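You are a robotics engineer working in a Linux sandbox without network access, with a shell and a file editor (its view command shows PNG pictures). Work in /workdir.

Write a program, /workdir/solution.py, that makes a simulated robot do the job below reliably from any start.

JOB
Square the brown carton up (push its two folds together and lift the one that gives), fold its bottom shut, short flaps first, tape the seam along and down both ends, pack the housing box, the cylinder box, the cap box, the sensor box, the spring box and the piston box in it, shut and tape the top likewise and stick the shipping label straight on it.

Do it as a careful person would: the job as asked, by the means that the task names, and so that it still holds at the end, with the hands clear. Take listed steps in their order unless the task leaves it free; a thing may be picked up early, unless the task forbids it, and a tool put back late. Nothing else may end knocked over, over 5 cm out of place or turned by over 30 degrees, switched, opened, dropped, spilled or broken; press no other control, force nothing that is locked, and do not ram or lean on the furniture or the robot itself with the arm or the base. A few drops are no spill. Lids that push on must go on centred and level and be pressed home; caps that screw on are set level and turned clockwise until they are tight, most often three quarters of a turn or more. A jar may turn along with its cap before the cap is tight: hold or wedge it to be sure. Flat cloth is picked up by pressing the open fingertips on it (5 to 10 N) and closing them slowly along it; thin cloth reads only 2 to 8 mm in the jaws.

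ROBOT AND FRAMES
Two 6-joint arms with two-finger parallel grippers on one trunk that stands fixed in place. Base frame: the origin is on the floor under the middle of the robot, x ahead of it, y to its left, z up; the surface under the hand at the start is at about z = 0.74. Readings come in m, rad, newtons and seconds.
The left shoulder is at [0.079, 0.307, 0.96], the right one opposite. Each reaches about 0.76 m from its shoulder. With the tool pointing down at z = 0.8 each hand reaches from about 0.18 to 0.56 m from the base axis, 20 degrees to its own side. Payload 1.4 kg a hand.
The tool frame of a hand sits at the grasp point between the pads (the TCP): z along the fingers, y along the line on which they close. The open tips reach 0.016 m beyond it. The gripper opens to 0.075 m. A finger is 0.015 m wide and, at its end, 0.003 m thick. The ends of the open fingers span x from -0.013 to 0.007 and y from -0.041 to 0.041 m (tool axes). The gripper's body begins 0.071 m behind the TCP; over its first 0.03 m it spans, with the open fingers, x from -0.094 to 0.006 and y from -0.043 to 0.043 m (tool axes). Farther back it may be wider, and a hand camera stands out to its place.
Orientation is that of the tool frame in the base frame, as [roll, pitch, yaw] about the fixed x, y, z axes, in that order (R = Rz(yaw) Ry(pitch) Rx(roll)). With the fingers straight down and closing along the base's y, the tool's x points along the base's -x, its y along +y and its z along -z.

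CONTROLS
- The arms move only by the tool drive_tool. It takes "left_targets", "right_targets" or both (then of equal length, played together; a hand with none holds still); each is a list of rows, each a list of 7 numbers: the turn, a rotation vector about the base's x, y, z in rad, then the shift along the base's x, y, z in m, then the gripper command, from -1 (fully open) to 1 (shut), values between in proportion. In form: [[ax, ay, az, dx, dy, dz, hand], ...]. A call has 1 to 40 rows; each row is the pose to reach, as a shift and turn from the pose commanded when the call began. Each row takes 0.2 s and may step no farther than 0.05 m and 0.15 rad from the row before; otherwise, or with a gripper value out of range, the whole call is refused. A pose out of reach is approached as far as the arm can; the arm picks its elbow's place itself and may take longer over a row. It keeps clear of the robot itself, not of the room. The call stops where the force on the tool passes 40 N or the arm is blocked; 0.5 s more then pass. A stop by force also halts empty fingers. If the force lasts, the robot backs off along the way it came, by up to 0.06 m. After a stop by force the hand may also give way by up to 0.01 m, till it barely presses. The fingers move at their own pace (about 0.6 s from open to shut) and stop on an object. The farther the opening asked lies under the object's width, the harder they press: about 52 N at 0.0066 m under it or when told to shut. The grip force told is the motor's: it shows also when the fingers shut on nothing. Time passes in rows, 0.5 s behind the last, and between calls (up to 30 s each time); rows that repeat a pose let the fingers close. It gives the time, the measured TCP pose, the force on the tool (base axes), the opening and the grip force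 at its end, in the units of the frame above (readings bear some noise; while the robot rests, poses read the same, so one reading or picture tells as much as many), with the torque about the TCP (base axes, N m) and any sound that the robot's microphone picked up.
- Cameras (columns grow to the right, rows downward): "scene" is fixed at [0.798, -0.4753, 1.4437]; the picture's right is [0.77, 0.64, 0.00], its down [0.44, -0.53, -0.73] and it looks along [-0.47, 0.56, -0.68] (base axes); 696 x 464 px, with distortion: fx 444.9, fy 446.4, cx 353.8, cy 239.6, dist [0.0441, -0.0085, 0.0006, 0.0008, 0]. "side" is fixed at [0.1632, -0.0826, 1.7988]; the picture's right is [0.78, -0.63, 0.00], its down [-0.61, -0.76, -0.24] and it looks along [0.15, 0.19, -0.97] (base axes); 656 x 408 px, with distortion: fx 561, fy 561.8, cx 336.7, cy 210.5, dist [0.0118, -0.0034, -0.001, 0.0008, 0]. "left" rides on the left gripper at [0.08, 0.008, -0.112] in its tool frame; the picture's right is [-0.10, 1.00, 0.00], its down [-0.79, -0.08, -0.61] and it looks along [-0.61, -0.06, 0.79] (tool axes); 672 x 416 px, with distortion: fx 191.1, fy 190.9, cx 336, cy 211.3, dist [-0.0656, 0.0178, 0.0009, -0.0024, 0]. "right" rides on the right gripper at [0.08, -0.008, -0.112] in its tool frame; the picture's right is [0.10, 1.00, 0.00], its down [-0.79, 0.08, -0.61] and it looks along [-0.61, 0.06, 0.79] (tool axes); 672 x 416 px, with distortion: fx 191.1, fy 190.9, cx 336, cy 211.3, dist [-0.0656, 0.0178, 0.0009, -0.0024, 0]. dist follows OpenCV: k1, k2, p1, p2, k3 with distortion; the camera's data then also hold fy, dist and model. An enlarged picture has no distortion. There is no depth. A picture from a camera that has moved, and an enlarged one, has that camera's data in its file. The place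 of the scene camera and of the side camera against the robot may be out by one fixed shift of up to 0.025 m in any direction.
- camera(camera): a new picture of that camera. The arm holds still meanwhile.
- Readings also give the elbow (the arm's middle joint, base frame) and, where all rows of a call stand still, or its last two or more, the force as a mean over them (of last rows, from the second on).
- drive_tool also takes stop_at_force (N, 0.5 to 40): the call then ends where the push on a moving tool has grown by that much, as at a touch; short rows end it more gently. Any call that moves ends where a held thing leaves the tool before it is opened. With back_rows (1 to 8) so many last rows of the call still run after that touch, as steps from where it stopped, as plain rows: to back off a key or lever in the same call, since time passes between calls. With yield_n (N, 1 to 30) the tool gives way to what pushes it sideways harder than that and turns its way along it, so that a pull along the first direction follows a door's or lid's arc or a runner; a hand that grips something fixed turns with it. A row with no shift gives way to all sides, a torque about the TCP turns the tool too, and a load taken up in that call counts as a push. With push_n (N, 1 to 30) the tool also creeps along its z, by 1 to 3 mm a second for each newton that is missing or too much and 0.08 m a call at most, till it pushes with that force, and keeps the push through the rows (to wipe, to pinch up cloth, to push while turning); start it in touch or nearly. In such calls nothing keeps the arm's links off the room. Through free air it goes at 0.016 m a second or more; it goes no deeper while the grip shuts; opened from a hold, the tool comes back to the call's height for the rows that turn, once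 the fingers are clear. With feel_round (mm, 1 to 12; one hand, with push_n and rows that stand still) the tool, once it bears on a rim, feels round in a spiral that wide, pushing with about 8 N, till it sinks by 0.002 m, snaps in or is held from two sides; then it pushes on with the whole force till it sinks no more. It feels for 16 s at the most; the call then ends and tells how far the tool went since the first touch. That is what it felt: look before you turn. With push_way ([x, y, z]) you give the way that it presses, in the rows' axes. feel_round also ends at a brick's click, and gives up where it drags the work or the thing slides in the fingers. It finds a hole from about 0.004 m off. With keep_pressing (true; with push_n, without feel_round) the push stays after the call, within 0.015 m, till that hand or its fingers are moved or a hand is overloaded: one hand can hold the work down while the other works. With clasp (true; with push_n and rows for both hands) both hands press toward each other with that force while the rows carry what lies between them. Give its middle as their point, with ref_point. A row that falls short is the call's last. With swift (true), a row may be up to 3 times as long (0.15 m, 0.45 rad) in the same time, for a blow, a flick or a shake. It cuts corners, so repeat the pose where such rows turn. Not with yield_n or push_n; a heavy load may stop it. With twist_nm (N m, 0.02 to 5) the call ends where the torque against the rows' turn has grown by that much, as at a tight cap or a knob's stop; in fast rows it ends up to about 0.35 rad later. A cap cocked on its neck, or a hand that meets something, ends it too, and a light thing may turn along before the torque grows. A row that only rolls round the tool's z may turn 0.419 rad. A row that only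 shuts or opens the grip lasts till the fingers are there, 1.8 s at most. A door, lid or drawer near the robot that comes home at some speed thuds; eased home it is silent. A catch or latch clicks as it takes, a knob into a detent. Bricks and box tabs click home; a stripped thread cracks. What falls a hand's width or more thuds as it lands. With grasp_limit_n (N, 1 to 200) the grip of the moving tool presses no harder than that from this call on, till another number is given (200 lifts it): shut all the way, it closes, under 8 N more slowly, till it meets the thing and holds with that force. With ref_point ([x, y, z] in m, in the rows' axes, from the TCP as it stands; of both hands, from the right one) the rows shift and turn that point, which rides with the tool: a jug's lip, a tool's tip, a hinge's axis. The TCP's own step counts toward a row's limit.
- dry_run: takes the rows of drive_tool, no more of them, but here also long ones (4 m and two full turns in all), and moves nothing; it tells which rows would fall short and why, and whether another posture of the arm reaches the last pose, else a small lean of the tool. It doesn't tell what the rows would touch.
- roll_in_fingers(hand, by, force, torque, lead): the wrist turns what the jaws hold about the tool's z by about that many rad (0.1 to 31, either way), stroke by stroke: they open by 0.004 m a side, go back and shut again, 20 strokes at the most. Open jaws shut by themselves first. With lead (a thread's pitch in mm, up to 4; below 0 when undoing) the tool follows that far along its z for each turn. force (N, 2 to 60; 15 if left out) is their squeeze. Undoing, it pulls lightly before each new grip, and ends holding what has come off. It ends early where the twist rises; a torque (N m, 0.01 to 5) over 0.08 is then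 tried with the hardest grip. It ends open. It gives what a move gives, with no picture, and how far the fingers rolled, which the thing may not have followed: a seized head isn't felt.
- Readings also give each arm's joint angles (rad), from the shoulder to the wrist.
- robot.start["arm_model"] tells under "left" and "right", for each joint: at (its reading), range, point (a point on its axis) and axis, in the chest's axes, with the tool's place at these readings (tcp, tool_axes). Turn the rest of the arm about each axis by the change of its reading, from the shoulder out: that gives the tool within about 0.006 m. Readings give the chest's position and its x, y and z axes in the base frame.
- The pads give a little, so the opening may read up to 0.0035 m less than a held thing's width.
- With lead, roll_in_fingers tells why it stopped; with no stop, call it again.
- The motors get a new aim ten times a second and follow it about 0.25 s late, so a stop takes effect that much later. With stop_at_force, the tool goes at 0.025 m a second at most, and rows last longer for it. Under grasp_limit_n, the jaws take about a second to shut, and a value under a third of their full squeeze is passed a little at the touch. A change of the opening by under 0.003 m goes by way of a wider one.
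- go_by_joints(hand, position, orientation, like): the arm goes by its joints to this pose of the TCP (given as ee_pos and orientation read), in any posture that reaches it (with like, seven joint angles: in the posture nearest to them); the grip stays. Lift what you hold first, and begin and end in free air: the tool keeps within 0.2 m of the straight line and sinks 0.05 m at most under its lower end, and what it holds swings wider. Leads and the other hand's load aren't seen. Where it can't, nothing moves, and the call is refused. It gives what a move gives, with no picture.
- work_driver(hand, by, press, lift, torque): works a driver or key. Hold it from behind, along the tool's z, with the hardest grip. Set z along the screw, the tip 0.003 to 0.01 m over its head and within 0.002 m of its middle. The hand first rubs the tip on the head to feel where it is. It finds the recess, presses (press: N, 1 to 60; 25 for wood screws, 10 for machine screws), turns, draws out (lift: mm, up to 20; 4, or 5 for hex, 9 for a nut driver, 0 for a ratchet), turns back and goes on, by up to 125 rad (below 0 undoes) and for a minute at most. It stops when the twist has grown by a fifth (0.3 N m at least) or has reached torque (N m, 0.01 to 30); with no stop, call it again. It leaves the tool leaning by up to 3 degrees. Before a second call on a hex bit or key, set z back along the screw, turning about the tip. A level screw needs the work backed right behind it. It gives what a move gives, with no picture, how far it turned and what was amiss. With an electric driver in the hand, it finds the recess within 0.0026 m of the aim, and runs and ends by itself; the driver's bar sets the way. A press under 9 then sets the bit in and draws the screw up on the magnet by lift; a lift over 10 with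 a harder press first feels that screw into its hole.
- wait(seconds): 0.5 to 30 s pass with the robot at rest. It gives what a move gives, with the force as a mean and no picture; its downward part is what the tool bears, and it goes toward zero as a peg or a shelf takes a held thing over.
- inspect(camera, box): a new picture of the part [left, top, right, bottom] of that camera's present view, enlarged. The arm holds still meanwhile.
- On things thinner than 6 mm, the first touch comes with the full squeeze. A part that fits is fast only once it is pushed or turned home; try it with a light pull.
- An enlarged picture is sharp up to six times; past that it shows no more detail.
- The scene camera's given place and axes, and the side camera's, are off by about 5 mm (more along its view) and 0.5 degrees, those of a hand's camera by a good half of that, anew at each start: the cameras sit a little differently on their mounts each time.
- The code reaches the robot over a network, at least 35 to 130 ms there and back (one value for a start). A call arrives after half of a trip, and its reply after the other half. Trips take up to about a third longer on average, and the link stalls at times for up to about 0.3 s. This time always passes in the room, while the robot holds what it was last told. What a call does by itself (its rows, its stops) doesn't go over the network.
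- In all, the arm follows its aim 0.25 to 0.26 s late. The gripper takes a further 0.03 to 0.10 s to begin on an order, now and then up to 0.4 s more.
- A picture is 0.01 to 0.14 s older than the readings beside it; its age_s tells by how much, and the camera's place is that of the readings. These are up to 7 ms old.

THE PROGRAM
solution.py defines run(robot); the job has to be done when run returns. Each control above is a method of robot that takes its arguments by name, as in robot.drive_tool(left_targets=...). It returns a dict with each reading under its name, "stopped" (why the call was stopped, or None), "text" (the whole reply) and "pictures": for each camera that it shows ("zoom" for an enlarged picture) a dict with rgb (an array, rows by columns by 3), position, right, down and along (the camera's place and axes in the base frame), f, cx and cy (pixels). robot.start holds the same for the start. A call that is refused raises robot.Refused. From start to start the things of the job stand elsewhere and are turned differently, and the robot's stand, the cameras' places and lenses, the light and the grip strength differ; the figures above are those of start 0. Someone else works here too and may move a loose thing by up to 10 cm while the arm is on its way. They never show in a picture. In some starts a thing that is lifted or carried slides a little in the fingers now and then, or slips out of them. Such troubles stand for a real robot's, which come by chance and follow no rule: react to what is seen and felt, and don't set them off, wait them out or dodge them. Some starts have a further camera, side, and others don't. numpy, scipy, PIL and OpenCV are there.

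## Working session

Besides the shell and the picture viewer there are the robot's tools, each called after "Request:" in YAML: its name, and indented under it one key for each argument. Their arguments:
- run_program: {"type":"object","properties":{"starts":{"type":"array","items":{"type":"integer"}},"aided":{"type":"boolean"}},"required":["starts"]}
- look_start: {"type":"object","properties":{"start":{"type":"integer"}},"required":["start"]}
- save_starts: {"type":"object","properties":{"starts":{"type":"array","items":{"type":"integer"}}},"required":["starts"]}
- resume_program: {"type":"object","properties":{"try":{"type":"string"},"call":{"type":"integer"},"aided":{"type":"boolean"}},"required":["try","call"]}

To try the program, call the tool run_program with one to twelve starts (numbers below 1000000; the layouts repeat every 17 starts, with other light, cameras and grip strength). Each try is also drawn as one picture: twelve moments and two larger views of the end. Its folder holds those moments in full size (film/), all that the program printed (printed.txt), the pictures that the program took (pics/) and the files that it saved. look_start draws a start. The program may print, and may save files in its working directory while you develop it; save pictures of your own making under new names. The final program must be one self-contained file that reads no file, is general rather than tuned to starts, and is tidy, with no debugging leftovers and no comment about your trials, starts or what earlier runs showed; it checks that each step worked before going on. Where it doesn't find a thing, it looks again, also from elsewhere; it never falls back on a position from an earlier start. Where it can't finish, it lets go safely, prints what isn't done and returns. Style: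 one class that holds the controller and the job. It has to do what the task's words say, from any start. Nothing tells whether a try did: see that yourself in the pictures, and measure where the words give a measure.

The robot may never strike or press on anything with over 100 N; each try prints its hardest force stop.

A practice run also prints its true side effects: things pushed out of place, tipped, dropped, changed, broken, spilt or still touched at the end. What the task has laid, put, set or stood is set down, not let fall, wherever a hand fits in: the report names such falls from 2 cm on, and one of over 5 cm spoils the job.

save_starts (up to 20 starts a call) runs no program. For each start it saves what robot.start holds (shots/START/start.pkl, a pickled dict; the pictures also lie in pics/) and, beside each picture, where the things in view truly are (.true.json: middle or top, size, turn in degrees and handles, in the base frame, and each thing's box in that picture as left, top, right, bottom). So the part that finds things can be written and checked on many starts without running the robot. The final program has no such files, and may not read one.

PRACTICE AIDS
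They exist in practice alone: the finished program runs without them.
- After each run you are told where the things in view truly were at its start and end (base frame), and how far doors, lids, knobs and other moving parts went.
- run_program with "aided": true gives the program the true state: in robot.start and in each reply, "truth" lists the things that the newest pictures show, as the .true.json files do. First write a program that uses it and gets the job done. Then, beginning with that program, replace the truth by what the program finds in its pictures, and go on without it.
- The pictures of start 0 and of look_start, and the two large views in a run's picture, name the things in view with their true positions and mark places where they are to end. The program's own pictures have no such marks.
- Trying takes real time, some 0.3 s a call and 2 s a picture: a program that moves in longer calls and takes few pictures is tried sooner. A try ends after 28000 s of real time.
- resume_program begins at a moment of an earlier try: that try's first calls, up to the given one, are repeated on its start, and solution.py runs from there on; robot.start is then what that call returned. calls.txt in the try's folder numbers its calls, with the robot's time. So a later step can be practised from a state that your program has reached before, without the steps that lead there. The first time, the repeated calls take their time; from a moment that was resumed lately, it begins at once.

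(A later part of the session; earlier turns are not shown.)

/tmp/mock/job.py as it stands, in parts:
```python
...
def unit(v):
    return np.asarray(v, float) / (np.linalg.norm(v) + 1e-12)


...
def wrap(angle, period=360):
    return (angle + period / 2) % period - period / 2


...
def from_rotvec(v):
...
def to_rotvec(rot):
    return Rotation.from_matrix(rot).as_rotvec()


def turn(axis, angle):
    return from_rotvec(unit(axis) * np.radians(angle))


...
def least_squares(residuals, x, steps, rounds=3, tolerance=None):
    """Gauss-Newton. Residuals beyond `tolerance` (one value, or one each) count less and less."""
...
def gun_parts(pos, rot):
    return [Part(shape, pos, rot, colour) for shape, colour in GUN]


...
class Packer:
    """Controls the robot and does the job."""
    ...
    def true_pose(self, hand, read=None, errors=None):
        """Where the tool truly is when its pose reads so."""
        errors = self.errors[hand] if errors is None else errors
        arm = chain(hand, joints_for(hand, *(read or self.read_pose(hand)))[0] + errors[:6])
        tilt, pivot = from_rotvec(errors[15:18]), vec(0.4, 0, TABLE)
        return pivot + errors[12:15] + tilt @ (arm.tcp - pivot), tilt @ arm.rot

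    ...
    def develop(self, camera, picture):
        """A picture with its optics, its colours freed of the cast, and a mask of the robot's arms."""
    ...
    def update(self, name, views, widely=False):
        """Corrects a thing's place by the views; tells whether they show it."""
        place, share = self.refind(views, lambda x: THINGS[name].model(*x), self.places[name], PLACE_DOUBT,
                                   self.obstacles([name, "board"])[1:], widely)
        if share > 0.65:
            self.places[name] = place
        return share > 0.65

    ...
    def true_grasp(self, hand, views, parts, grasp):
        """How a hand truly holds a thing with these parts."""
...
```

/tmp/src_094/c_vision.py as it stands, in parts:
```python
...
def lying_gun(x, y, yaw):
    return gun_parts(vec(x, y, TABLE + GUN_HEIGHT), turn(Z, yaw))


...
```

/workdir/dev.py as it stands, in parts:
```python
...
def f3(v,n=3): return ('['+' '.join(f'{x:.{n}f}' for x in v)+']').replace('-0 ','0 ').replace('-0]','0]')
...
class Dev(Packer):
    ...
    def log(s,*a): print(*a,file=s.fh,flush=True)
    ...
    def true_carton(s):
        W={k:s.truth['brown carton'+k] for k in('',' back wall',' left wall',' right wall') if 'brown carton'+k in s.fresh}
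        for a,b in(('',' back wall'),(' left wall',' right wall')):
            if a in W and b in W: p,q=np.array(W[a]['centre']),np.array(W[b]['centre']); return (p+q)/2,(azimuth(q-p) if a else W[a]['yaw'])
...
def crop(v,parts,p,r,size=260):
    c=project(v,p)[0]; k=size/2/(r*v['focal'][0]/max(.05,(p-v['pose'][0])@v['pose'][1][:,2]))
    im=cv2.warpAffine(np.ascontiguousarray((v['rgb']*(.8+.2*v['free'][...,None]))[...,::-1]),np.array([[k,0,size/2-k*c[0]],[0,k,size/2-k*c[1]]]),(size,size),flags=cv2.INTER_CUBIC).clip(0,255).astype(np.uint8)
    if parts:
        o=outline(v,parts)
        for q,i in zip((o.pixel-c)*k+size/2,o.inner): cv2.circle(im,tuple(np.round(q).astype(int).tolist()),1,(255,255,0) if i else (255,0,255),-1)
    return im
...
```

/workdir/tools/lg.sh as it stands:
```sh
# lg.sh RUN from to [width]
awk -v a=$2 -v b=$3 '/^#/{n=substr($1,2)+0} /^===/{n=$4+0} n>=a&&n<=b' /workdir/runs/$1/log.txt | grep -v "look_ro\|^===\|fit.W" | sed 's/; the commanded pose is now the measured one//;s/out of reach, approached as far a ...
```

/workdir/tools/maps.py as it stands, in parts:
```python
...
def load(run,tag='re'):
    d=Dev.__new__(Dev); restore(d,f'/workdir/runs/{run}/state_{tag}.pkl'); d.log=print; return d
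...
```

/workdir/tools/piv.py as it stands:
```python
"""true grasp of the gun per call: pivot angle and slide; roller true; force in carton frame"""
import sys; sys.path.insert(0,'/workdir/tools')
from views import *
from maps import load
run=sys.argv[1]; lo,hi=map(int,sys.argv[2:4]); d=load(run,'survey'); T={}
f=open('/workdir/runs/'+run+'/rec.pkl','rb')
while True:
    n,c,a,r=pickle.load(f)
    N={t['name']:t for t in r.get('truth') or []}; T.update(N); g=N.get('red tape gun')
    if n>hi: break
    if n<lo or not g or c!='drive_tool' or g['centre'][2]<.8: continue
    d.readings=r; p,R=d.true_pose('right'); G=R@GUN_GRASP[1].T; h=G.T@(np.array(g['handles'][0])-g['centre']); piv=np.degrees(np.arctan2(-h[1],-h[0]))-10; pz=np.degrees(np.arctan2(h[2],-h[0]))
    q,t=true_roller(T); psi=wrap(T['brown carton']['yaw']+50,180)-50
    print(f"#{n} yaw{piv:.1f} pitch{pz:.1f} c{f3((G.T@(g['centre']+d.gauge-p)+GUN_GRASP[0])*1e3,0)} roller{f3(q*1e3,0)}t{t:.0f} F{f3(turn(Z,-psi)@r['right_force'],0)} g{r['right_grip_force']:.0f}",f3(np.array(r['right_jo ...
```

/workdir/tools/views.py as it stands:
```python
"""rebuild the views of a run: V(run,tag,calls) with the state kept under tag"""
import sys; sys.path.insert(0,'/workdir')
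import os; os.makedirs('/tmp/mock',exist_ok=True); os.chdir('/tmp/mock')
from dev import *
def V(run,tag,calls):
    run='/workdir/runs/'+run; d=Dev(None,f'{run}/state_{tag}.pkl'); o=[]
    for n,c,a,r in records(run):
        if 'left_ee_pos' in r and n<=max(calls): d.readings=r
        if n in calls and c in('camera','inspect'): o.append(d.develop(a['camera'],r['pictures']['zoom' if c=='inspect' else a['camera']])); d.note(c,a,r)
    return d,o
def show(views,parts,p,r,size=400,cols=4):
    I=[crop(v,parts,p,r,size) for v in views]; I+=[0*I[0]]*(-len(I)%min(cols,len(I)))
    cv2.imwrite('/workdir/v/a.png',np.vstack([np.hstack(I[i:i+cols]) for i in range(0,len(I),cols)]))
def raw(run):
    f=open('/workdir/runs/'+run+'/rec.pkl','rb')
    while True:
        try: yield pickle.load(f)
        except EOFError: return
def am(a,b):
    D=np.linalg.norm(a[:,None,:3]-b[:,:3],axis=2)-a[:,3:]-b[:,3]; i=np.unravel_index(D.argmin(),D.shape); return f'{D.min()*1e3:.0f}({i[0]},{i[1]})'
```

```bash
cd /workdir; sed -n 1,330p src/c_vision.py
```

```text
# ---------------------------------------------------------------- models of the things

Prism = namedtuple("Prism", "normals offsets starts ends faces")
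Part = namedtuple("Part", "shape pos rot colour")


def prism(corners, low, high):
    """A convex solid: a polygon, given anticlockwise, drawn out along z."""
    corners = np.asarray(corners, float)
    count = len(corners)
    index = np.arange(count)
    sides = np.roll(corners, -1, 0) - corners
    normals = np.column_stack([sides[:, 1], -sides[:, 0], 0 * index]) / np.linalg.norm(sides, axis=1)[:, None]
    foot, top = (np.column_stack([corners, np.full(count, z)]) for z in (low, high))
    return Prism(np.vstack([normals, -Z, Z]), np.r_[(normals * foot).sum(1), -low, high],
                 np.vstack([foot, top, foot]), np.vstack([np.roll(foot, -1, 0), np.roll(top, -1, 0), top]),
                 np.column_stack([np.tile(index, 3), np.r_[[count] * count, [count + 1] * count, np.roll(index, 1)]]))


def block(x0, x1, y0, y1, z0, z1):
    return prism([(x0, y0), (x1, y0), (x1, y1), (x0, y1)], z0, z1)


def disc(x, y, radius, low, high):
    return prism([(x + radius * cos(a), y + radius * sin(a)) for a in range(0, 360, 15)], low, high)


LENGTH, WIDTH, FLAP, CARD = 0.22, 0.15, 0.075, 0.0035
SHORT_HINGE, LONG_HINGE = 0.042, 0.0455
END = LENGTH / 2 + CARD
FLANK = WIDTH / 2 + CARD
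RIM = LONG_HINGE + FLAP
FACE = LONG_HINGE + CARD / 2
WALLS = [block(-half, half, 0, CARD, -hinge, hinge)
         for half, hinge in ((WIDTH / 2, SHORT_HINGE), (LENGTH / 2, LONG_HINGE))]
FLAPS = [block(-half + 0.003, half - 0.003, -CARD / 2, CARD / 2, 0, FLAP) for half in (WIDTH / 2, LENGTH / 2)]


def carton_parts(centre, axes, corner=90, upper=(0, 0, 0, 0), lower=(0, 0, 0, 0)):
    """Walls and flaps. The axes are length u, width v and tube w; sides go +u, +v, -u, -v."""
    u, v, w = axes.T
    slant = cos(corner) * u + sin(corner) * v
    parts = []
    for index in range(4):
        sign, long = (1, 1, -1, -1)[index], index % 2
        middle = centre + sign * (WIDTH / 2 * slant if long else LENGTH / 2 * u)
        out = sign * (v if long else cross(slant, w))
        parts.append(Part(WALLS[long], middle, frame(w, y=out), "card"))
        for up, fold in ((w, upper[index]), (-w, lower[index])):
            hinge = middle + CARD / 2 * out + (LONG_HINGE if long else SHORT_HINGE) * up
            rot = frame(cos(fold) * up - sin(fold) * out, x=cross(out, up))
            parts.append(Part(FLAPS[long], hinge, rot, "card"))
    return parts


class Carton(NamedTuple):
    """How the carton is: `upper` are the folds of the flaps that face up, or the robot while it lies."""
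    site: np.ndarray
    corner: float = 2
    upper: tuple = (0, 0, 0, 0)
    lower: float = 0
    lying: bool = True

    def centre(self):
        if self.lying:
            slant = cos(self.corner) * heading(self.site[2]) + sin(self.corner) * Z
            return vec(*self.site[:2], TABLE + CARD) + WIDTH / 2 * slant
        return vec(*self.site[:2], TABLE + (FACE if self.lower else RIM))

    def parts(self):
        axes = turn(Z, self.site[2]) @ turn(X, 90 * self.lying)
        return carton_parts(self.centre(), axes, self.corner, self.upper, [self.lower] * 4)


def flat_carton(x, y, yaw):
    """The flat carton with its middle at x, y. A carton's site is the middle of what it rests on."""
    return Carton(vec(x, y, yaw) - WIDTH / 2 * heading(yaw))


@lru_cache(64)
def flat_parts(x, y, yaw):
    return flat_carton(x, y, yaw).parts()


BOARD_TOP = TABLE + 0.008
BOXES = {"housing": ("red", vec(0.088, 0.046, 0.030)), "cylinder": ("green", vec(0.088, 0.046, 0.034)),
         "cap": ("blue", vec(0.088, 0.046, 0.036)), "sensor": ("white", vec(0.080, 0.036, 0.026)),
         "spring": ("yellow", vec(0.056, 0.042, 0.028)), "piston": ("black", vec(0.052, 0.046, 0.030))}
FALLEN = {f"{name} on {side}": (colour, size[order]) for name, (colour, size) in BOXES.items()
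          for side, order in (("end", [1, 2, 0]), ("edge", [0, 2, 1]))}
BLOCKS = {**BOXES, **FALLEN}
BOX_SHAPES = {name: block(-size[0] / 2, size[0] / 2, -size[1] / 2, size[1] / 2, 0, size[2])
              for name, (_, size) in BLOCKS.items()}
BOARD_SIZE = vec(0.27, 0.24)
BOARD = block(*np.outer(BOARD_SIZE, (-0.5, 0.5)).flat, 0, BOARD_TOP - TABLE)


@lru_cache(64)
def box_parts(name, x, y, yaw):
    return [Part(BOX_SHAPES[name], vec(x, y, BOARD_TOP), turn(Z, yaw), BLOCKS[name][0])]


def board_parts(x, y, yaw):
    return [Part(BOARD, vec(x, y, TABLE), turn(Z, yaw), "card")]


# The gun's frame: x from the handle to the roller, -y toward the work, z up while it lies on its side.
GUN_HEIGHT = 0.029
ROLLER, ROLLER_RADIUS = vec(0.142, -0.049, 0), 0.011
GUN = [(block(-0.15, -0.025, -0.0275, -0.0075, -0.015, 0.015), "red"),
       (disc(0.035, 0.0095, 0.053, -0.024, 0.024), "card"), (disc(0.035, 0.0095, 0.037, 0.0, 0.0245), "red"),
       (block(0.09, 0.15, -0.06, -0.02, -0.029, 0.027), "")]


def gun_parts(pos, rot):
    return [Part(shape, pos, rot, colour) for shape, colour in GUN]


def lying_gun(x, y, yaw):
    return gun_parts(vec(x, y, TABLE + GUN_HEIGHT), turn(Z, yaw))


# The label's frame: x along its length, away from the end that sticks out of the feeder.
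LABEL_LENGTH, LABEL_WIDTH, FEEDER_HEIGHT = 0.114, 0.076, 0.075
LABEL = block(-LABEL_LENGTH / 2, LABEL_LENGTH / 2, -LABEL_WIDTH / 2, LABEL_WIDTH / 2, -0.0002, 0.0002)
FEEDER = block(-0.034, 0.084, -0.06, 0.06, -FEEDER_HEIGHT, -0.001)


def label_parts(middle, slope, x, y, yaw):
    """A label with its middle at this point of a site's frame."""
    return [Part(LABEL, vec(x, y, 0) + turn(Z, yaw) @ middle, turn(Z, yaw) @ turn(Y, slope), "paper")]


def feeder_parts(x, y, yaw):
    label, = label_parts((TABLE + FEEDER_HEIGHT) * Z, 0, x, y, yaw)
    return [label, label._replace(shape=FEEDER, colour="")]


# A thing's model by x, y and yaw; the colour, width and height of the patch that it shows; how many
# such patches are worth a closer look; and the yaws to try.
Thing = namedtuple("Thing", "model colour width height patches yaws")
THINGS = {"carton": Thing(flat_parts, "card", 0.24, 0.01, 1, range(-180, 0, 6)),
          "board": Thing(board_parts, "card", 0.22, 0.008, 3, range(-180, 0, 6)),
          **{name: Thing(partial(box_parts, name), colour, 0.05, 0.01 + size[2] / 2, 4, range(-180, 0, 12))
             for name, (colour, size) in sorted(BLOCKS.items(), key=lambda item: item[1][0] == "white")},
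          "gun": Thing(lying_gun, "red", 0.09, 0.053, 2, range(-180, 180, 6)),
          "label": Thing(feeder_parts, "paper", 0.08, FEEDER_HEIGHT, 4, range(-110, 70, 10))}
SOUGHT = [name for name in THINGS if name not in FALLEN]


# ---------------------------------------------------------------- seeing

# Hue, its tolerance and the least and greatest saturation, in the plane of log(R/G) and log(B/G).
HUES = {"card": (-56, 16, 0.17, 9), "tape": (-58, 13, 0.52, 9), "red": (-3, 22, 0.33, 9),
        "green": (-143, 28, 0.33, 9), "blue": (116, 28, 0.28, 9), "yellow": (-84, 13, 0.38, 9),
        "table": (-162, 35, 0.11, 0.4)}
TABLE_TONE = vec(-0.21, -0.07, 0)

Edges = namedtuple("Edges", "part local pixel normal inner scale")


def ramp(value, edge, width):
    return np.clip(0.5 + (value - edge) / width, 0, 1)


def likeness(view, colour):
    """For each pixel, how much it looks like the named colour, from 0 to 1."""
    if colour not in view["maps"]:
        red, blue, light = cv2.split(view["tone"])
        saturation = np.hypot(red, blue)
        if colour == "white":
            like = ramp(-saturation, -0.16, 0.08) * ramp(light, -0.7, 0.2)
        elif colour == "paper":
            like = ramp(-saturation, -0.13, 0.1) * ramp(light, 0.25, 0.25)
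        elif colour == "black":
            like = ramp(-saturation, -0.26, 0.1) * ramp(-light, 0.65, 0.3)
        else:
            hue, spread, least, most = HUES[colour]
            off = np.abs(wrap(np.degrees(np.arctan2(blue, red)) - hue))
            like = ramp(-off, -spread, 10) * ramp(saturation, least, 0.12) * ramp(-saturation, -most, 0.12)
        view["maps"][colour] = like.astype(np.float32)
    return view["maps"][colour]


def project(view, points, pose=None):
    """Pixels of points in the base frame; those far outside the field get negative ones."""
    pos, rot = pose or view["pose"]
    local = (np.atleast_2d(points) - pos) @ rot
    depth = np.maximum(local[..., 2], 1e-6)
    x, y = np.clip(local[..., 0] / depth, -9, 9), np.clip(local[..., 1] / depth, -9, 9)
    k1, k2, p1, p2, k3 = view["dist"]
    r = x * x + y * y
    gain = 1 + r * (k1 + r * (k2 + r * k3))
    bent = np.stack([x * gain + 2 * p1 * x * y + p2 * (r + 2 * x * x),
                     y * gain + p1 * (r + 2 * y * y) + 2 * p2 * x * y], -1)
    return np.where(r[..., None] < 6, bent * view["focal"] + view["middle"], -999)


def rays(view, pixels):
    """Unit directions of pixels in the base frame."""
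    (fx, fy), (cx, cy) = view["focal"], view["middle"]
    flat = cv2.undistortPointsIter(np.asarray(pixels, float).reshape(-1, 1, 2),
                                   np.array([[fx, 0, cx], [0, fy, cy], [0, 0, 1]]), view["dist"],
                                   None, None, (3, 20, 1e-7))[:, 0]
    ways = np.column_stack([flat, np.ones(len(flat))]) @ view["pose"][1].T
    return ways / np.linalg.norm(ways, axis=1)[:, None]


def sample(image, pixels):
    """The image's values at an array of pixels; zero outside it."""
    flat = pixels.reshape(-1, 2).astype(np.float32)
    grid = np.resize(flat, (len(flat) // 1024 + 1, 1024, 2))
    values = cv2.remap(image, grid[..., 0], grid[..., 1], cv2.INTER_LINEAR)
    return values.reshape(-1, *image.shape[2:])[:len(flat)].reshape(pixels.shape[:-1] + image.shape[2:])


def first_hits(origin, ways, parts):
    """Distance to, index of and face normal of the first part that each ray meets."""
    nearest, which, normal = np.full(len(ways), np.inf), np.full(len(ways), -1), np.zeros((len(ways), 3))
    for index, part in enumerate(parts):
        normals = part.shape.normals @ part.rot.T
        slope = ways @ normals.T + 1e-12
        reach = (part.shape.offsets - normals @ (origin - part.pos)) / slope
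        entries = np.where(slope < 0, reach, -np.inf)
        enter = entries.max(1)
        hit = (enter < np.where(slope > 0, reach, np.inf).min(1)) & (enter > 0) & (enter < nearest)
        nearest[hit], which[hit], normal[hit] = enter[hit], index, normals[entries.argmax(1)[hit]]
    return nearest, which, normal


def outline(view, parts, screens=(), spacing=0.008):
    """Points on the edges of the parts that should show in the view; `screens` only hide them."""
    eye = view["pose"][0]
    owner, local, along, outward = [], [], [], []
    for index, part in enumerate(parts):
        shape = part.shape
        facing = shape.normals @ (part.rot.T @ (eye - part.pos)) > shape.offsets
        for edge in np.flatnonzero(facing[shape.faces[:, 0]] != facing[shape.faces[:, 1]]):
            run = shape.ends[edge] - shape.starts[edge]
            count = int(np.linalg.norm(run) / spacing + 0.5)
            if count and part.colour:
                local.append(shape.starts[edge] + np.outer((np.arange(count) + 0.5) / count, run))
                owner += [index] * count
                along += [part.rot @ unit(run)] * count
                outward += [part.rot @ shape.normals[shape.faces[edge]].sum(0)] * count
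    owner, local = np.array(owner, int), np.vstack(local + [np.zeros((0, 3))])
    along, outward = np.reshape(along, (-1, 3)), np.reshape(outward, (-1, 3))
    points = on_parts(parts, owner, local)
    distance = np.linalg.norm(points - eye, axis=1)
    ways = (points - eye) / distance[:, None]
    aside = np.cross(ways, along)
    aside *= (np.sign((aside * outward).sum(1)) / (np.linalg.norm(aside, axis=1) + 1e-9))[:, None]
    solids = list(parts) + list(screens)
    nudge = aside / distance[:, None]
    before, _, own_face = first_hits(eye, ways - 0.004 * nudge, solids)
    beyond, behind, next_face = first_hits(eye, ways + 0.004 * nudge, solids)
    colours = np.array([part.colour for part in solids] + [""])
    inner = colours[behind] == colours[owner]
    pixel = project(view, points)
    tangent = project(view, points + 0.001 * along) - pixel
    normal = tangent[:, ::-1] * (1, -1) / (np.linalg.norm(tangent, axis=1)[:, None] + 1e-9)
    scale = (normal * (project(view, points + 0.001 * aside) - pixel)).sum(1) / 0.001
    normal *= np.sign(scale)[:, None]
    keep = (np.minimum(before, beyond) > distance - 0.015) & (np.abs(scale) > 50)
    keep &= first_hits(eye, ways, solids)[0] > distance - 0.002
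    keep &= ~inner | ((own_face * next_face).sum(1) < 0.7)
    if view["free"] is not None:
        keep &= sample(view["free"], pixel) > 0.9
    return Edges(*(field[keep] for field in (owner, local, pixel, normal, inner, np.abs(scale))))


def on_parts(parts, owner, local):
    """Points given in their parts' frames, in the base frame."""
    rots, origins = np.array([part.rot for part in parts]), np.array([part.pos for part in parts])
    return np.einsum("nij,nj->ni", rots[owner], local) + origins[owner]


def match(view, parts, edges, reach):
    """Seeks each edge point across its edge, as far as `reach`: the pixels found and their quality."""
    if not len(edges.part):
        return edges.pixel, np.zeros(0)
    span = np.clip(reach * edges.scale, 3, 60)
    steps = np.arange(-int(span.max()) - 5, int(span.max()) + 6)
    tangent = edges.normal[:, ::-1] * (1, -1)
    lines = (edges.pixel[:, None, None] + steps[:, None, None] * edges.normal[:, None, None]
             + vec(-1.5, 0, 1.5)[:, None] * tangent[:, None, None])
    like = np.zeros(lines.shape[:2])
    colours = np.array([part.colour for part in parts])[edges.part]
    for colour in set(colours):
        like[colours == colour] = sample(likeness(view, colour), lines[colours == colour]).mean(2)
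    shade = sample(view["rgb"], lines).mean(2)
    slope = np.linalg.norm(np.gradient(shade, axis=1), axis=2)
    inside = np.maximum(np.roll(like, 1, 1), (np.roll(like, 2, 1) + np.roll(like, 3, 1)) / 2)
    outside = (np.roll(like, -2, 1) + np.roll(like, -3, 1) + np.roll(like, -4, 1)) / 3
    fits = np.where(edges.inner[:, None], 0.6 * inside * outside, np.clip(inside - outside, 0, 1))
    quality = fits * slope / (slope + np.where(edges.inner, 6, 2)[:, None])
    quality *= (slope >= np.roll(slope, 1, 1)) & (slope >= np.roll(slope, -1, 1)) & (np.abs(steps) <= span[:, None])
    free = sample(view["free"], lines[:, :, 1])
    quality *= (np.roll(free, 4, 1) > 0.9) & (np.roll(free, -4, 1) > 0.9)
    best = (quality * np.exp(-(steps / span[:, None]) ** 2)).argmax(1)
    rows = np.arange(len(best))
    low, top, high = (slope[rows, (best + k) % len(steps)] for k in (-1, 0, 1))
    offset = steps[best] + np.clip(0.5 * (high - low) / (2 * top - low - high + 1e-6), -0.5, 0.5)
    return edges.pixel + offset[:, None] * edges.normal, quality[rows, best]


def sightings(view, parts, reach, screens=(), spacing=0.008):
    """The edge points that were found, at the pixels where they were, and how many were sought."""
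    edges = outline(view, parts, screens, spacing)
    pixel, quality = match(view, parts, edges, reach)
    return Edges(*(field[quality > 0.25] for field in edges._replace(pixel=pixel))), np.sum(~edges.inner)


def misses(view, parts, edges, pose=None):
    """How far, in metres at the thing, the model's edges lie from where they were seen."""
    pixel = project(view, on_parts(parts, edges.part, edges.local), pose)
    return np.clip(((pixel - edges.pixel) * edges.normal).sum(1) / edges.scale, -0.1, 0.1)


def fit(views, model, guess, spread, reaches=(0.02, 0.012, 0.007, 0.004), screens=(), pose_of=None):
    """Fits the numbers of a model, and by `pose_of` those of the camera, to the edges in the views.

    `spread` gives the guess's standard deviations, or its covariance. Returns the numbers, their
    covariance and the share of the outline that was found where the model puts it.
    """
    guess, spread = np.array(guess, float), np.array(spread, float)
    covariance = np.diag(spread ** 2) if spread.ndim == 1 else spread
    whiten = np.linalg.inv(np.linalg.cholesky(covariance))
    steps = 0.01 * np.sqrt(np.diag(covariance))
```

```bash
cd /workdir; sed -n 330,365p src/c_vision.py; cat > /tmp/g1.py <<'E'
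import sys; sys.path.insert(0,'/workdir/tools')
from views import *
run=sys.argv[1]; calls=list(map(int,sys.argv[2:]))
d,vs=V(run,'survey',calls)
g=Packer.true_grasp(d,'right',vs,lying_gun(0,0,0),GUN_GRASP)
pos,rot=d.true_pose('right')
def parts(g):
    axes=rot@g[1].T; return [p._replace(pos=pos-axes@g[0],rot=axes) for p in lying_gun(0,0,0)]
print(f3((g[0]-GUN_GRASP[0])*1e3,1),f3(np.degrees(to_rotvec(g[1]@GUN_GRASP[1].T)),1))
P=parts(g); c=P[0].pos+P[0].rot@vec(.03,-.01,0)
I=[crop(v,P,c,.17,480) for v in vs]
cv2.imwrite('/workdir/v/a.png',np.hstack(I))
E
python3 /tmp/g1.py 094_start126 162 163 164; sh tools/lg.sh 094_start126 150 200 200; python3 tools/piv.py 094_start126 158 180
```

```text
    steps = 0.01 * np.sqrt(np.diag(covariance))

    def gaps(x):
        parts = model(x)
        return np.concatenate([misses(view, parts, edges, pose_of and pose_of(x))
                               for view, (edges, _) in zip(views, seen)])

    def residuals(x):
        return np.r_[gaps(x) / noise, whiten @ (x - guess)]

    x = guess
    for reach in reaches:
        for view in views if pose_of else ():
            view["pose"] = pose_of(x)
        seen = [sightings(view, model(x), reach, screens) for view in views]
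        inner = np.concatenate([edges.inner for edges, _ in seen])
        blur = np.concatenate([1 / edges.scale for edges, _ in seen])
        noise = np.hypot(reach / 3, blur) * np.where(inner, 2, 1)
        x = least_squares(residuals, x, steps, 1, np.r_[np.full(len(noise), 0.7), np.full(len(x), np.inf)])
    now = residuals(x)
    good = np.abs(gaps(x)) < np.hypot(0.002, blur)
    slopes = np.column_stack([residuals(x + step) - now for step in np.diag(steps)]) / steps
    slopes = slopes[np.r_[good, np.ones(len(x), bool)]]
    return x, np.linalg.inv(slopes.T @ slopes), np.sum(good & ~inner) / (sum(n for _, n in seen) + 4)


def cover(view, parts, others, middle):
    """The area that looks like card, less all other, that the parts cover in a view where no other card shows."""
    grid = np.stack(np.meshgrid(*(np.arange(2, size, 4) for size in view["free"].shape[::-1])), -1).reshape(-1, 2)
    (eye, rot), ways = view["pose"], rays(view, grid)
    covered = np.isin(first_hits(eye, ways, [*parts, *others])[1], range(len(parts)))
    covered &= first_hits(eye, ways, [part for part in others if part.colour == "card"])[1] < 0
    area = (4 * np.linalg.norm(middle - eye) / view["focal"][0]) ** 2 * (ways @ rot[:, 2]) ** 3
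    return (area * (2 * sample(likeness(view, "card"), grid) - 1))[covered & (sample(view["free"], grid) > 0.9)].sum()


[-2.8 0.1 -0.5] [0.0 6.1 0.3]
#150 perform Le[-5 9 -9]F[0 1 18] R 
   fit3 0.66 [396 -119 -49] c88 [85 87 92 83] err[1 -2 0 0]
#159 take Re[-1 1 4] op22.1 
#160 take RF[-6 1 -5] op22.1 gun[480 -547 834 -104 2]
   plan taping. m5  7s
#161 tape Re[4 1 5]F[-1 0 -6] op22.1 gun[529 -249 1088 -61 88]
   grasp [-2 0 -4] [0 6 0]
   plan taping. m2  3s
#165 tape RF[6 0 -2] op22.1 Le[-4 10 -9]F[-1 1 18] gun[541 -249 999 13 93]
#166 tape Re[-7 7 1]F[2 -4 -7] op22.1 Le[6 11 -8]F[1 2 15] carton[353 -158 861 -48 90] gun[528 -237 1034 19 94] kbf=89 !! heard: rip, rip
#167 tape Re[-1 -6 -1]F[0 -2 5] op22.1 Le[4 10 -9]F[3 1 14] gun[477 -181 1068 -29 94] !! heard: rip, rip
#168 tape Re[-2 -8 -3]F[-1 -3 5] op22.1 Le[4 10 -9]F[2 1 15] gun[455 -156 1069 -36 93] !! heard: rip, rip
#169 tape Re[-3 -11 -3]F[-2 -3 4] op22.1 gun[456 -152 1070 -39 93]
#170 tape Re[-3 -14 -3]F[-2 -3 6] op22.1 kbf=90
#171 tape Re[-3 -16 -3]F[-2 -3 6] op22.1 gun[457 -149 1070 -43 92]
#172 tape Re[0 -12 -2]F[2 -1 7] op22.1 Le[-2 3 -4]F[-6 3 14] carton[356 -156 861 -48 90] gun[447 -134 1070 -41 92]
#173 tape Re[1 -16 -1] op22.1 Le[0 4 -8]F[-4 1 3] gun[322 -5 1054 -47 90] !! heard: rip, rip, rip, rip, rip, rip
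#174 tape Re[-2 -1 -4] op22.1 Le[-2 3 -4]F[1 1 16] gun[286 48 1022 -43 92] !! heard: rip
#175 tape Re[-2 0 -4]F[-2 2 -6] op22.1 gun[286 50 1025 -43 92]
#176 tape Re[-2 -7 -6]F[-2 0 -6] op22.1 Le[-2 2 -3]F[2 -2 15] gun[285 51 1022 -42 92]
#177 tape LF[1 -1 15] Re[-1 -9 -3]F[-7 6 -4] op22.1 carton[359 -159 861 -48 90] gun[288 53 1027 -43 91]
#178 tape Re[-1 -8 0]F[-6 4 -5] op22.1 
#179 tape Re[0 -8 -1]F[-5 0 -5] op22.1 
#180 tape RF[1 -2 -5] op22.1 Le[2 4 -17] lbf=98 gun[304 26 1104 -41 93] !! heard: snap
#181 tape RF[0 -1 -6] op22.1 LF[-10 3 -1] 
#184 approac RF[-9 0 -7] op22.1 gun[446 -516 975 -118 20]
#185 approac RF[-5 1 -4] op22.1 gun[480 -547 829 -109 1]
   grasp [0 1 7] [1 -3 1]
#189 put_gun RF[-4 0 -4] op22.1 gun[480 -548 834 -109 2]
#190 put_gun R op22.1 gun[479 -546 770 -108 1]
#191 put_gun R gun[481 -548 769 -102 0]
   fit4 0.70 [400 -114 -48] c88 [81 86 80 87] err[1 -2 0 0]
   fit4 0.63 [400 -114 -48] c88 [87 58 89 67] err[1 -2 0 0]
   tape [-2 0 0 63 60 61 61 61 61 60 59] min-2
FAIL seal-bottom RuntimeError('the tape has a gap') seal:1997
#198 let_go LF[-4 -2 -3] R 
   fit4 0.69 [400 -115 -48] c88 [80 85 79 87] err[1 -2 0 0]
#160 yaw0.4 pitch-1.5 c[-1 -2 -4] roller[505 -236 -142]t8 F[-4 -4 -5] g59 [0.82 2.12 -1.46] 
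#161 yaw-0.3 pitch-2.7 c[1 -2 1] roller[154 -3 32]t80 F[0 -1 -6] g60 [0.54 1.08 -0.47] 
#165 yaw0.2 pitch-3.0 c[0 -4 -1] roller[142 6 -53]t88 F[4 4 -2] g59 [0.12 0.90 -0.36] 
#166 yaw1.8 pitch-3.1 c[0 3 1] roller[129 1 -18]t88 F[4 -1 -7] g59 [0.24 0.93 -0.31] rr
#167 yaw1.4 pitch-2.2 c[-3 1 -1] roller[74 2 11]t80 F[2 -1 5] g59 [0.26 1.21 -0.29] rr
#168 yaw1.8 pitch-2.8 c[-3 2 -1] roller[51 2 11]t76 F[1 -2 5] g59 [0.25 1.38 -0.28] rr
#169 yaw1.8 pitch-2.1 c[-5 2 -1] roller[49 5 12]t76 F[1 -3 4] g59 [0.26 1.41 -0.28] 
#170 yaw1.5 pitch-2.8 c[-5 1 0] roller[48 7 12]t76 F[1 -4 6] g59 [0.26 1.42 -0.28] 
#171 yaw1.7 pitch-3.0 c[-4 2 0] roller[49 8 12]t75 F[1 -3 6] g58 [0.26 1.44 -0.27] 
#172 yaw1.3 pitch-3.3 c[-4 2 0] roller[37 5 12]t73 F[2 0 7] g60 [0.23 1.51 -0.28] 
#173 yaw2.0 pitch-3.5 c[-1 2 0] roller[-66 -1 13]t43 F[2 -1 4] g59 [0.09 2.50 -0.36] rrrrrr
#174 yaw0.6 pitch-1.5 c[-5 -4 -4] roller[-126 8 -17]t41 F[-4 -1 -2] g59 [-0.02 2.62 -0.33] r
#175 yaw1.1 pitch-1.6 c[-5 -4 -3] roller[-126 9 -13]t40 F[-3 0 -6] g59 [-0.02 2.62 -0.35] 
#176 yaw0.9 pitch-0.4 c[-9 -1 -7] roller[-125 9 -13]t39 F[-1 -2 -6] g60 [-0.01 2.63 -0.35] 
#177 yaw1.4 pitch-0.8 c[-9 -1 -6] roller[-124 13 -6]t37 F[-9 -1 -4] g58 [0.00 2.63 -0.37] 
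#178 yaw0.8 pitch-1.0 c[-8 -2 -6] roller[-125 14 -6]t38 F[-7 -2 -5] g59 [-0.01 2.63 -0.38] 
#179 yaw0.6 pitch-0.6 c[-9 -1 -6] roller[-125 14 -9]t38 F[-4 -3 -5] g59 [-0.04 2.63 -0.39] 
#180 yaw0.2 pitch-3.4 c[0 -5 0] roller[-155 5 47]t63 F[2 -1 -5] g59 [0.40 2.35 -0.09] snap
```

View /workdir/v/a.png

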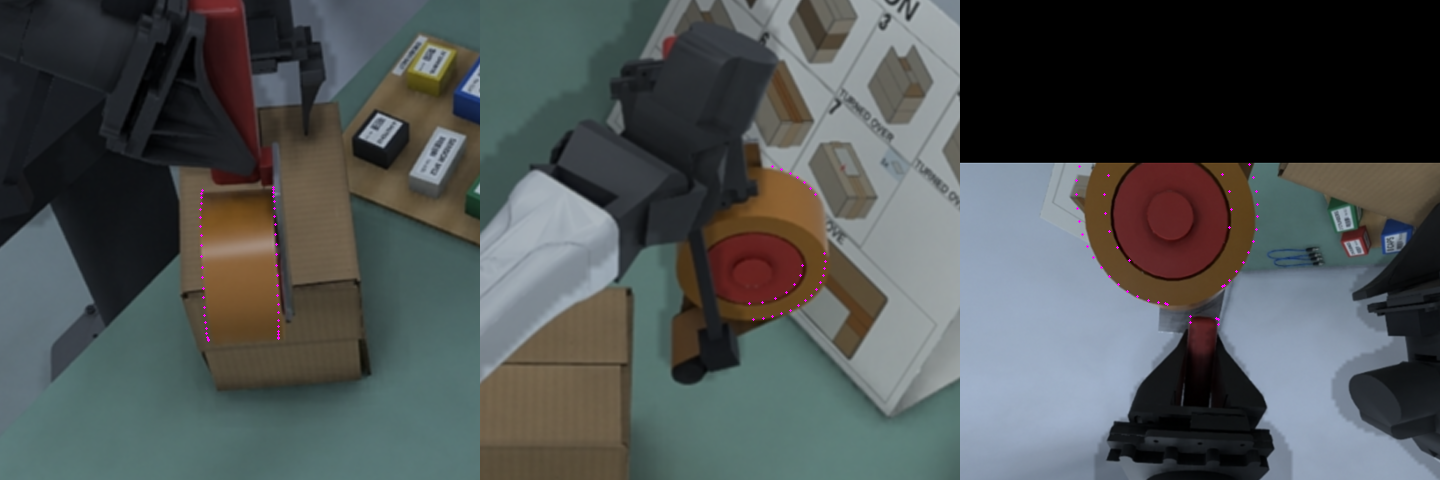

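```bash
cd /workdir; du -sh runs | tail -1; ls runs | tr '\n' ' ' | tail -c 700; cat > /tmp/g2.py <<'E'
import sys; sys.path.insert(0,'/workdir/tools')
from views import *
for n,c,a,r in raw('094_start126'):
    for t in r.get('truth') or []:
        if t['name']=='red tape gun' and n in (0,161,174): print(n,t)
    if n>174: break
E
python3 /tmp/g2.py; cat tools/maps.py | head -20
```

```text
8.3G	runs
0 073_start41 074_start37 075_start37 076_start41 077_start41 078_start41 079_start35 080_start35 081_start51 081_start52 081_start54 081_start55 081_start57 081_start59 081_start64 081_start65 082_start51 083_start52 084_start65 085_start68 085_start69 085_start71 085_start73 085_start78 085_start80 085_start81 085_start82 086_start80 087_start71 088_start73 089_start73 090_start101 090_start85 090_start88 090_start94 090_start95 090_start97 090_start98 090_start99 091_start101 092_start101 092_start106 092_start109 092_start85 092_start88 092_start95 092_start97 092_start98 093_start101 094_start103 094_start107 094_start108 094_start111 094_start115 094_start116 094_start117 094_start126 161 {'name': 'red tape gun', 'centre': [0.529, -0.249, 1.088], 'size': [0.307, 0.125, 0.058], 'yaw': -61.0, 'tilt': 88, 'foot_top_z': [0.925, 1.251], 'handles': [[0.51, -0.222, 1.177]]}
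174 {'name': 'red tape gun', 'centre': [0.286, 0.048, 1.022], 'size': [0.307, 0.125, 0.058], 'yaw': -43.0, 'tilt': 92, 'foot_top_z': [0.874, 1.17], 'handles': [[0.227, 0.104, 1.07]]}
import sys; sys.path.insert(0,'/workdir')
from dev import *
def load(run,tag='re'):
    d=Dev.__new__(Dev); restore(d,f'/workdir/runs/{run}/state_{tag}.pkl'); d.log=print; return d
RUNS={**{s:f'048_start{s}' for s in(0,1,3,4,5,6,7,9,12,13,14,16)},2:'047_start2',10:'047_start10',15:'047_start15',8:'047_start161'}
K=3
def px(p): return tuple(np.round([(.75-p[1])*100*K,(.85-p[0])*100*K]).astype(int).tolist())
def draw(d):
    g=np.stack(np.meshgrid(.85-np.arange(95*K)/100/K,.75-np.arange(155*K)/100/K,indexing='ij'),-1)
    im=np.zeros(g.shape[:2]+(3,),np.uint8); im[on_floor(d.room,g)>.005]=90; im[on_floor(d.table,g)>.005]=(120,190,120)
    for n,p in d.places.items(): poly(im,THINGS[n].model(*p),(0,0,200) if n!='carton' else (0,100,160))
    poly(im,[BEAM],(255,255,255))
    for h in HANDS: cv2.circle(im,px(SHOULDER[h]),int(47*K),(255,0,0))
    return im
def poly(im,parts,col):
    for part in parts: cv2.polylines(im,[cv2.convexHull(np.array([px(q) for q in part.shape.starts@part.rot.T+part.pos]))],True,col)
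def sheet(ims,cols=4,out='/workdir/v/a.png'):
    ims=list(ims)+[0*ims[0]]*(-len(ims)%cols); cv2.imwrite(out,np.vstack([np.hstack(ims[i:i+cols]) for i in range(0,len(ims),cols)]))
if __name__=='__main__':
    ims=[]
```

```bash
cd /workdir; cat > tools/gunlat.py <<'E'
"""per taping: true lateral place of the roller, and what the nominal grasp would be off by; saves the grasp views"""
import sys; sys.path.insert(0,'/workdir/tools')
from views import *
from maps import load
H0=vec(-.0935,-.0175,0)
def true_rot(g,near):
    h=unit(np.array(g['handles'][0])-g['centre'])
    f=lambda x:np.r_[from_rotvec(x)@near@unit(H0)-h,(from_rotvec(x)@near)[2,2]-cos(g['tilt']),.15*x]
    return from_rotvec(optimize.least_squares(f,np.zeros(3)).x)@near
def tapings(run):
    d=load(run,'survey'); T={}; cur=None; pics=[]
    for n,c,a,r in raw(run):
        N={t['name']:t for t in r.get('truth') or []}; T.update(N); g=N.get('red tape gun')
        if 'left_ee_pos' in r: d.readings=r
        up=T.get('red tape gun',{'tilt':0})['tilt']>70 and d.readings['right_grip_force']>20
        if not up:
            if cur and cur['views'] and cur['rows']: yield d,cur
            cur=None; continue
        cur=cur or {'views':[],'rows':[]}
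        if c in('camera','inspect') and not cur['rows']:
            cur['views'].append((n,c,a,r)); cur['read']=d.readings; cur['T']=dict(T)
        if c=='drive_tool' and cur['views'] and g:
            p,R=d.true_pose('right'); G=R@GUN_GRASP[1].T; Rt=true_rot(g,G)
            f,b=(np.array(T['brown carton'+k]['centre']) for k in('',' back wall')); psi=wrap(T['brown carton']['yaw']+50,180)-50; C=turn(Z,-psi)
            q=np.array(g['centre'])+Rt@ROLLER; nom=p+G@(ROLLER-GUN_GRASP[0])
            cur['rows'].append((n,C@(q-(f+b)/2)-FACE*Z,C@(q+d.gauge-nom),np.degrees(np.arcsin((C@Rt)[:,2]))[::2],''.join(re.findall('heard: (.*)',r['text'])).replace('rip','r').replace('snap','S').replace(', ','')))
if __name__=='__main__':
  for run in sys.argv[1:]:
    out=[]
    for d,t in tapings(run):
        out.append(t)
        L=open(f'/workdir/runs/{run}/log.txt').read(); gr=re.findall(r'grasp (.*)',L[:L.index(f"#{t['rows'][0][0]} ")])[-1]
        print(run[2:3],run[9:],t['views'][0][0],gr,' '.join(f"{q[0]*1e3:.0f}:{q[1]*1e3:.0f}/{e[1]*1e3:.0f}{h}" for i,(n,q,e,ax,h) in enumerate(t['rows']) if abs(q[0])<.135 and q[2]<.03 and (h or abs(q[0]-t['rows'][i-1][1][0])>.02 or q[0]<-.11)))
    pickle.dump(out,open(f'/tmp/tapings_{run}.pkl','wb'))
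E
python3 tools/gunlat.py $(cd runs; ls -d 092* 094*)
```

```text
2 101 165 [-1 0 6] [-1 3 0] 125:-10/-12r 70:-9/-11rrrr 50:-8/-10r 32:-7/-9r -73:-11/-10rrrrrr -125:-5/-7r -125:-5/-8 -125:-5/-6r -125:-3/-7 -125:-1/-6
2 106 164 [-4 1 -8] [0 3 1] 126:7/-6r 78:12/-1rrr 52:11/-0rr
2 106 203 [-5 1 -7] [0 4 1] 128:9/-5rr 74:11/-3rr 49:11/-1rr
2 85 193 [-1 0 -2] [0 4 0] 128:-4/-15r 126:-4/-15r 58:3/-14rrr 38:4/-13r 35:0/-13r 6:2/-14r -92:9/-14rrrr -127:5/-15r -127:1/-15 -127:1/-14 -126:3/-17r -125:1/-17r -125:1/-17 -125:1/-16
2 88 142 [-6 0 0] [-1 6 0] 126:3/-6r 125:3/-9r 67:11/-4rrr 46:9/-5r 22:8/-5r -81:4/-6rrrrrr -126:7/-6r -126:8/-5 -126:8/-4r -126:9/-6 -125:10/-5 -125:11/-5
2 88 383 [-4 1 4] [-1 8 0] 126:7/-10rrSr 76:9/-9rrr 51:8/-7r 19:11/-7r -80:5/-8rrrrr -125:8/-7r -126:8/-9 -126:11/-6 -125:11/-8 -126:8/-7r -127:9/-7 -126:10/-6 -124:11/-6
2 95 137 [-9 0 -3] [0 -3 1] 126:-15/0r 67:2/6rr 44:1/5r -79:-7/6rrrrrrr -127:-6/5r -127:-8/6 -126:-9/5r -125:-5/6 -125:-3/6 -125:-2/6
2 95 357 [-5 0 0] [0 4 0] 128:-1/-13rrSrr 77:4/-8rr 50:0/-10rr 18:3/-7r -84:1/-9rrrrr -125:5/-6r -125:5/-8 -125:3/-6r -125:4/-7 -123:5/-8 -121:8/-7
2 97 144 [-2 0 -1] [0 -1 0] 128:-12/-3r 127:-14/-5r 65:-5/-0rr 42:-3/1r -80:-6/-1rrrrrr -126:-3/0r -125:-5/-1 -124:-8/-0r -124:-5/1 -124:-1/2 -125:3/1
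2 98 225 [-1 0 -2] [0 0 0] 126:-12/-7r 72:-3/-4rrr 46:-2/-3r -76:-11/-5rrrrrrr -126:-7/-4r -127:-8/-3 -125:-7/-2r -124:-6/-3 -124:-2/-1 -124:-2/-2
4 103 162 [-5 0 -4] [-1 2 0] 125:-7/-8r 68:-1/-7rrr 48:0/-5r 18:-2/-7r -77:-7/-9rrrrrr -126:-1/-8r -126:-1/-8 -126:-1/-8 -124:1/-6r -124:0/-6 -126:2/-6 -126:2/-6
4 103 399 [-2 0 -3] [0 1 0] 127:-4/-10rSrr 76:-5/-10rr 50:-6/-8rr 19:-5/-9r -71:-12/-11rrrrr -125:-1/-8rr -125:-1/-8 -123:-2/-6r -124:-2/-7 -121:-2/-7 -122:-2/-8
4 107 132 [-6 0 -1] [0 4 0] 126:2/0r 65:6/2rrr 44:8/3r 26:7/2r -85:10/1rrrrrr -127:14/2r -126:13/3r -126:12/2 -126:10/-0 -125:12/1
4 107 397 [-7 0 1] [0 4 0] 127:8/2rSrr 73:8/4rr 47:5/3rr 29:14/5r -80:11/3rrrrr -126:18/5r -126:13/3 -127:16/4 -127:15/4r -126:14/2 -126:14/2 -124:15/4
4 108 160 [-3 0 1] [0 0 0] 126:-10/-4rr 68:-5/-1rr 47:-6/-2r 31:-10/-2r -69:-16/-2rr -126:-4/-0Sr -126:-7/-2 -126:-3/0r -126:-3/-0 -126:-2/0 -126:-2/0
4 108 215 [-2 0 -2] [-1 0 1] 127:-11/-6rr 68:-5/-3rrr 52:-5/-2r 28:-3/-2r -74:-9/-3rrrrr -125:2/-1r -126:-2/-3 -125:0/-1r
4 108 470 [-4 0 -4] [-1 0 0] 125:-4/-4rrSrr 79:-3/-2rr 57:-6/-4r 52:-5/-3r 28:-3/-3r -70:-9/-3rrrrr -127:2/-1r -127:0/-1r -127:0/-1 -124:-0/-0 -125:0/-0 -123:-3/-2 -122:0/-0
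4 111 160 [-2 1 -6] [1 2 1] 127:-5/-10rr 72:3/-8rrr 54:3/-8r -74:-2/-7rrrrrr -125:2/-6rr -125:2/-6 -125:-0/-4r -124:4/-6 -124:5/-4 -124:6/-4
4 111 400 [-6 1 -4] [0 3 1] 126:5/-8rSrr 79:4/-6rr 56:1/-8r 52:4/-8r 32:6/-7r -74:2/-6rrrr -126:11/-5rrr -126:10/-5 -125:12/-3 -122:7/-5 -122:9/-5 -121:12/-4
4 115 188 [-1 0 2] [0 1 0] 
4 117 174 [-3 0 -6] [-1 3 0] 127:-10/-10r 63:7/-6rrr 46:4/-9r 27:-0/-7r -80:2/-6rrrrrr -127:2/-7r -127:1/-6 -127:1/-6 -126:3/-8r
4 126 162 [-2 0 -4] [0 6 0] 129:13/-5rr 73:12/-4rr 51:10/-5rr -67:-1/-9rrrrrr -126:16/-1r -126:19/-2 -125:19/6 -124:21/3 -126:24/4 -126:25/4
4 126 214 [-8 0 3] [0 4 0] 127:12/4r 73:11/9rr 51:10/9rr -73:4/6rrrrrr -124:18/14r -125:21/14 -125:28/27
```

```bash
cd /workdir; cat > tools/gunfit.py <<'E'
import sys; sys.path.insert(0,'/workdir/tools')
from gunlat import *
def cases():
    for f in sorted(glob.glob('/tmp/tapings_*.pkl')):
        run=f[13:-4]
        for t in pickle.load(open(f,'rb')):
            rows=[r for r in t['rows'] if abs(r[1][0])<.135 and r[1][2]<.03]
            if not rows: continue
            d=load(run,'survey'); d.readings=t['read']; vs=[]
            for n,c,a,r in t['views']:
                p=r['pictures']['zoom' if c=='inspect' else a['camera']]; p['rgb']=cv2.imdecode(p['rgb'],1); vs.append(d.develop(a['camera'],p))
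            T=t['T']; g=T['red tape gun']; p,R=d.true_pose('right'); G=R@GUN_GRASP[1].T
            psi=wrap(T['brown carton']['yaw']+50,180)-50
            yield dict(name=run[2:3]+'/'+run[9:],d=d,vs=vs,pos=np.array(g['centre'])+d.gauge,rot=true_rot(g,G),C=turn(Z,-psi),nom=(p-G@GUN_GRASP[0],G),need=np.mean([r[2][1] for r in rows[:-3] or rows]),T=T)
if __name__=='__main__':
    I=[]
    for c in list(cases())[::2]:
        v=c['vs'][0]; v['free']=np.ones_like(v['free']); P=gun_parts(c['pos'],c['rot']); P=[p._replace(colour=p.colour or 'black') for p in P]
        I.append(crop(v,P,c['pos'],.16,380)); print(c['name'],f3(v['pose'][0],2),end='; ')
    I+=[0*I[0]]*(-len(I)%4); cv2.imwrite('/workdir/v/a.png',np.vstack([np.hstack(I[i:i+4]) for i in range(0,len(I),4)]))
E
python3 tools/gunfit.py
```

```text
2/101 [0.70 -0.47 1.50]; 2/106 [0.32 -0.80 1.50]; 2/88 [0.37 -0.53 1.61]; 2/95 [0.69 -0.57 1.46]; 2/97 [0.85 0.50 1.68]; 4/103 [0.84 -0.53 1.58]; 4/107 [0.01 -0.70 1.90]; 4/108 [0.81 -0.64 1.53]; 4/108 [0.81 -0.64 1.53]; 4/111 [0.32 -0.78 1.44]; 4/117 [0.09 -0.75 1.50]; 4/126 [0.85 -0.57 1.64]; 
```

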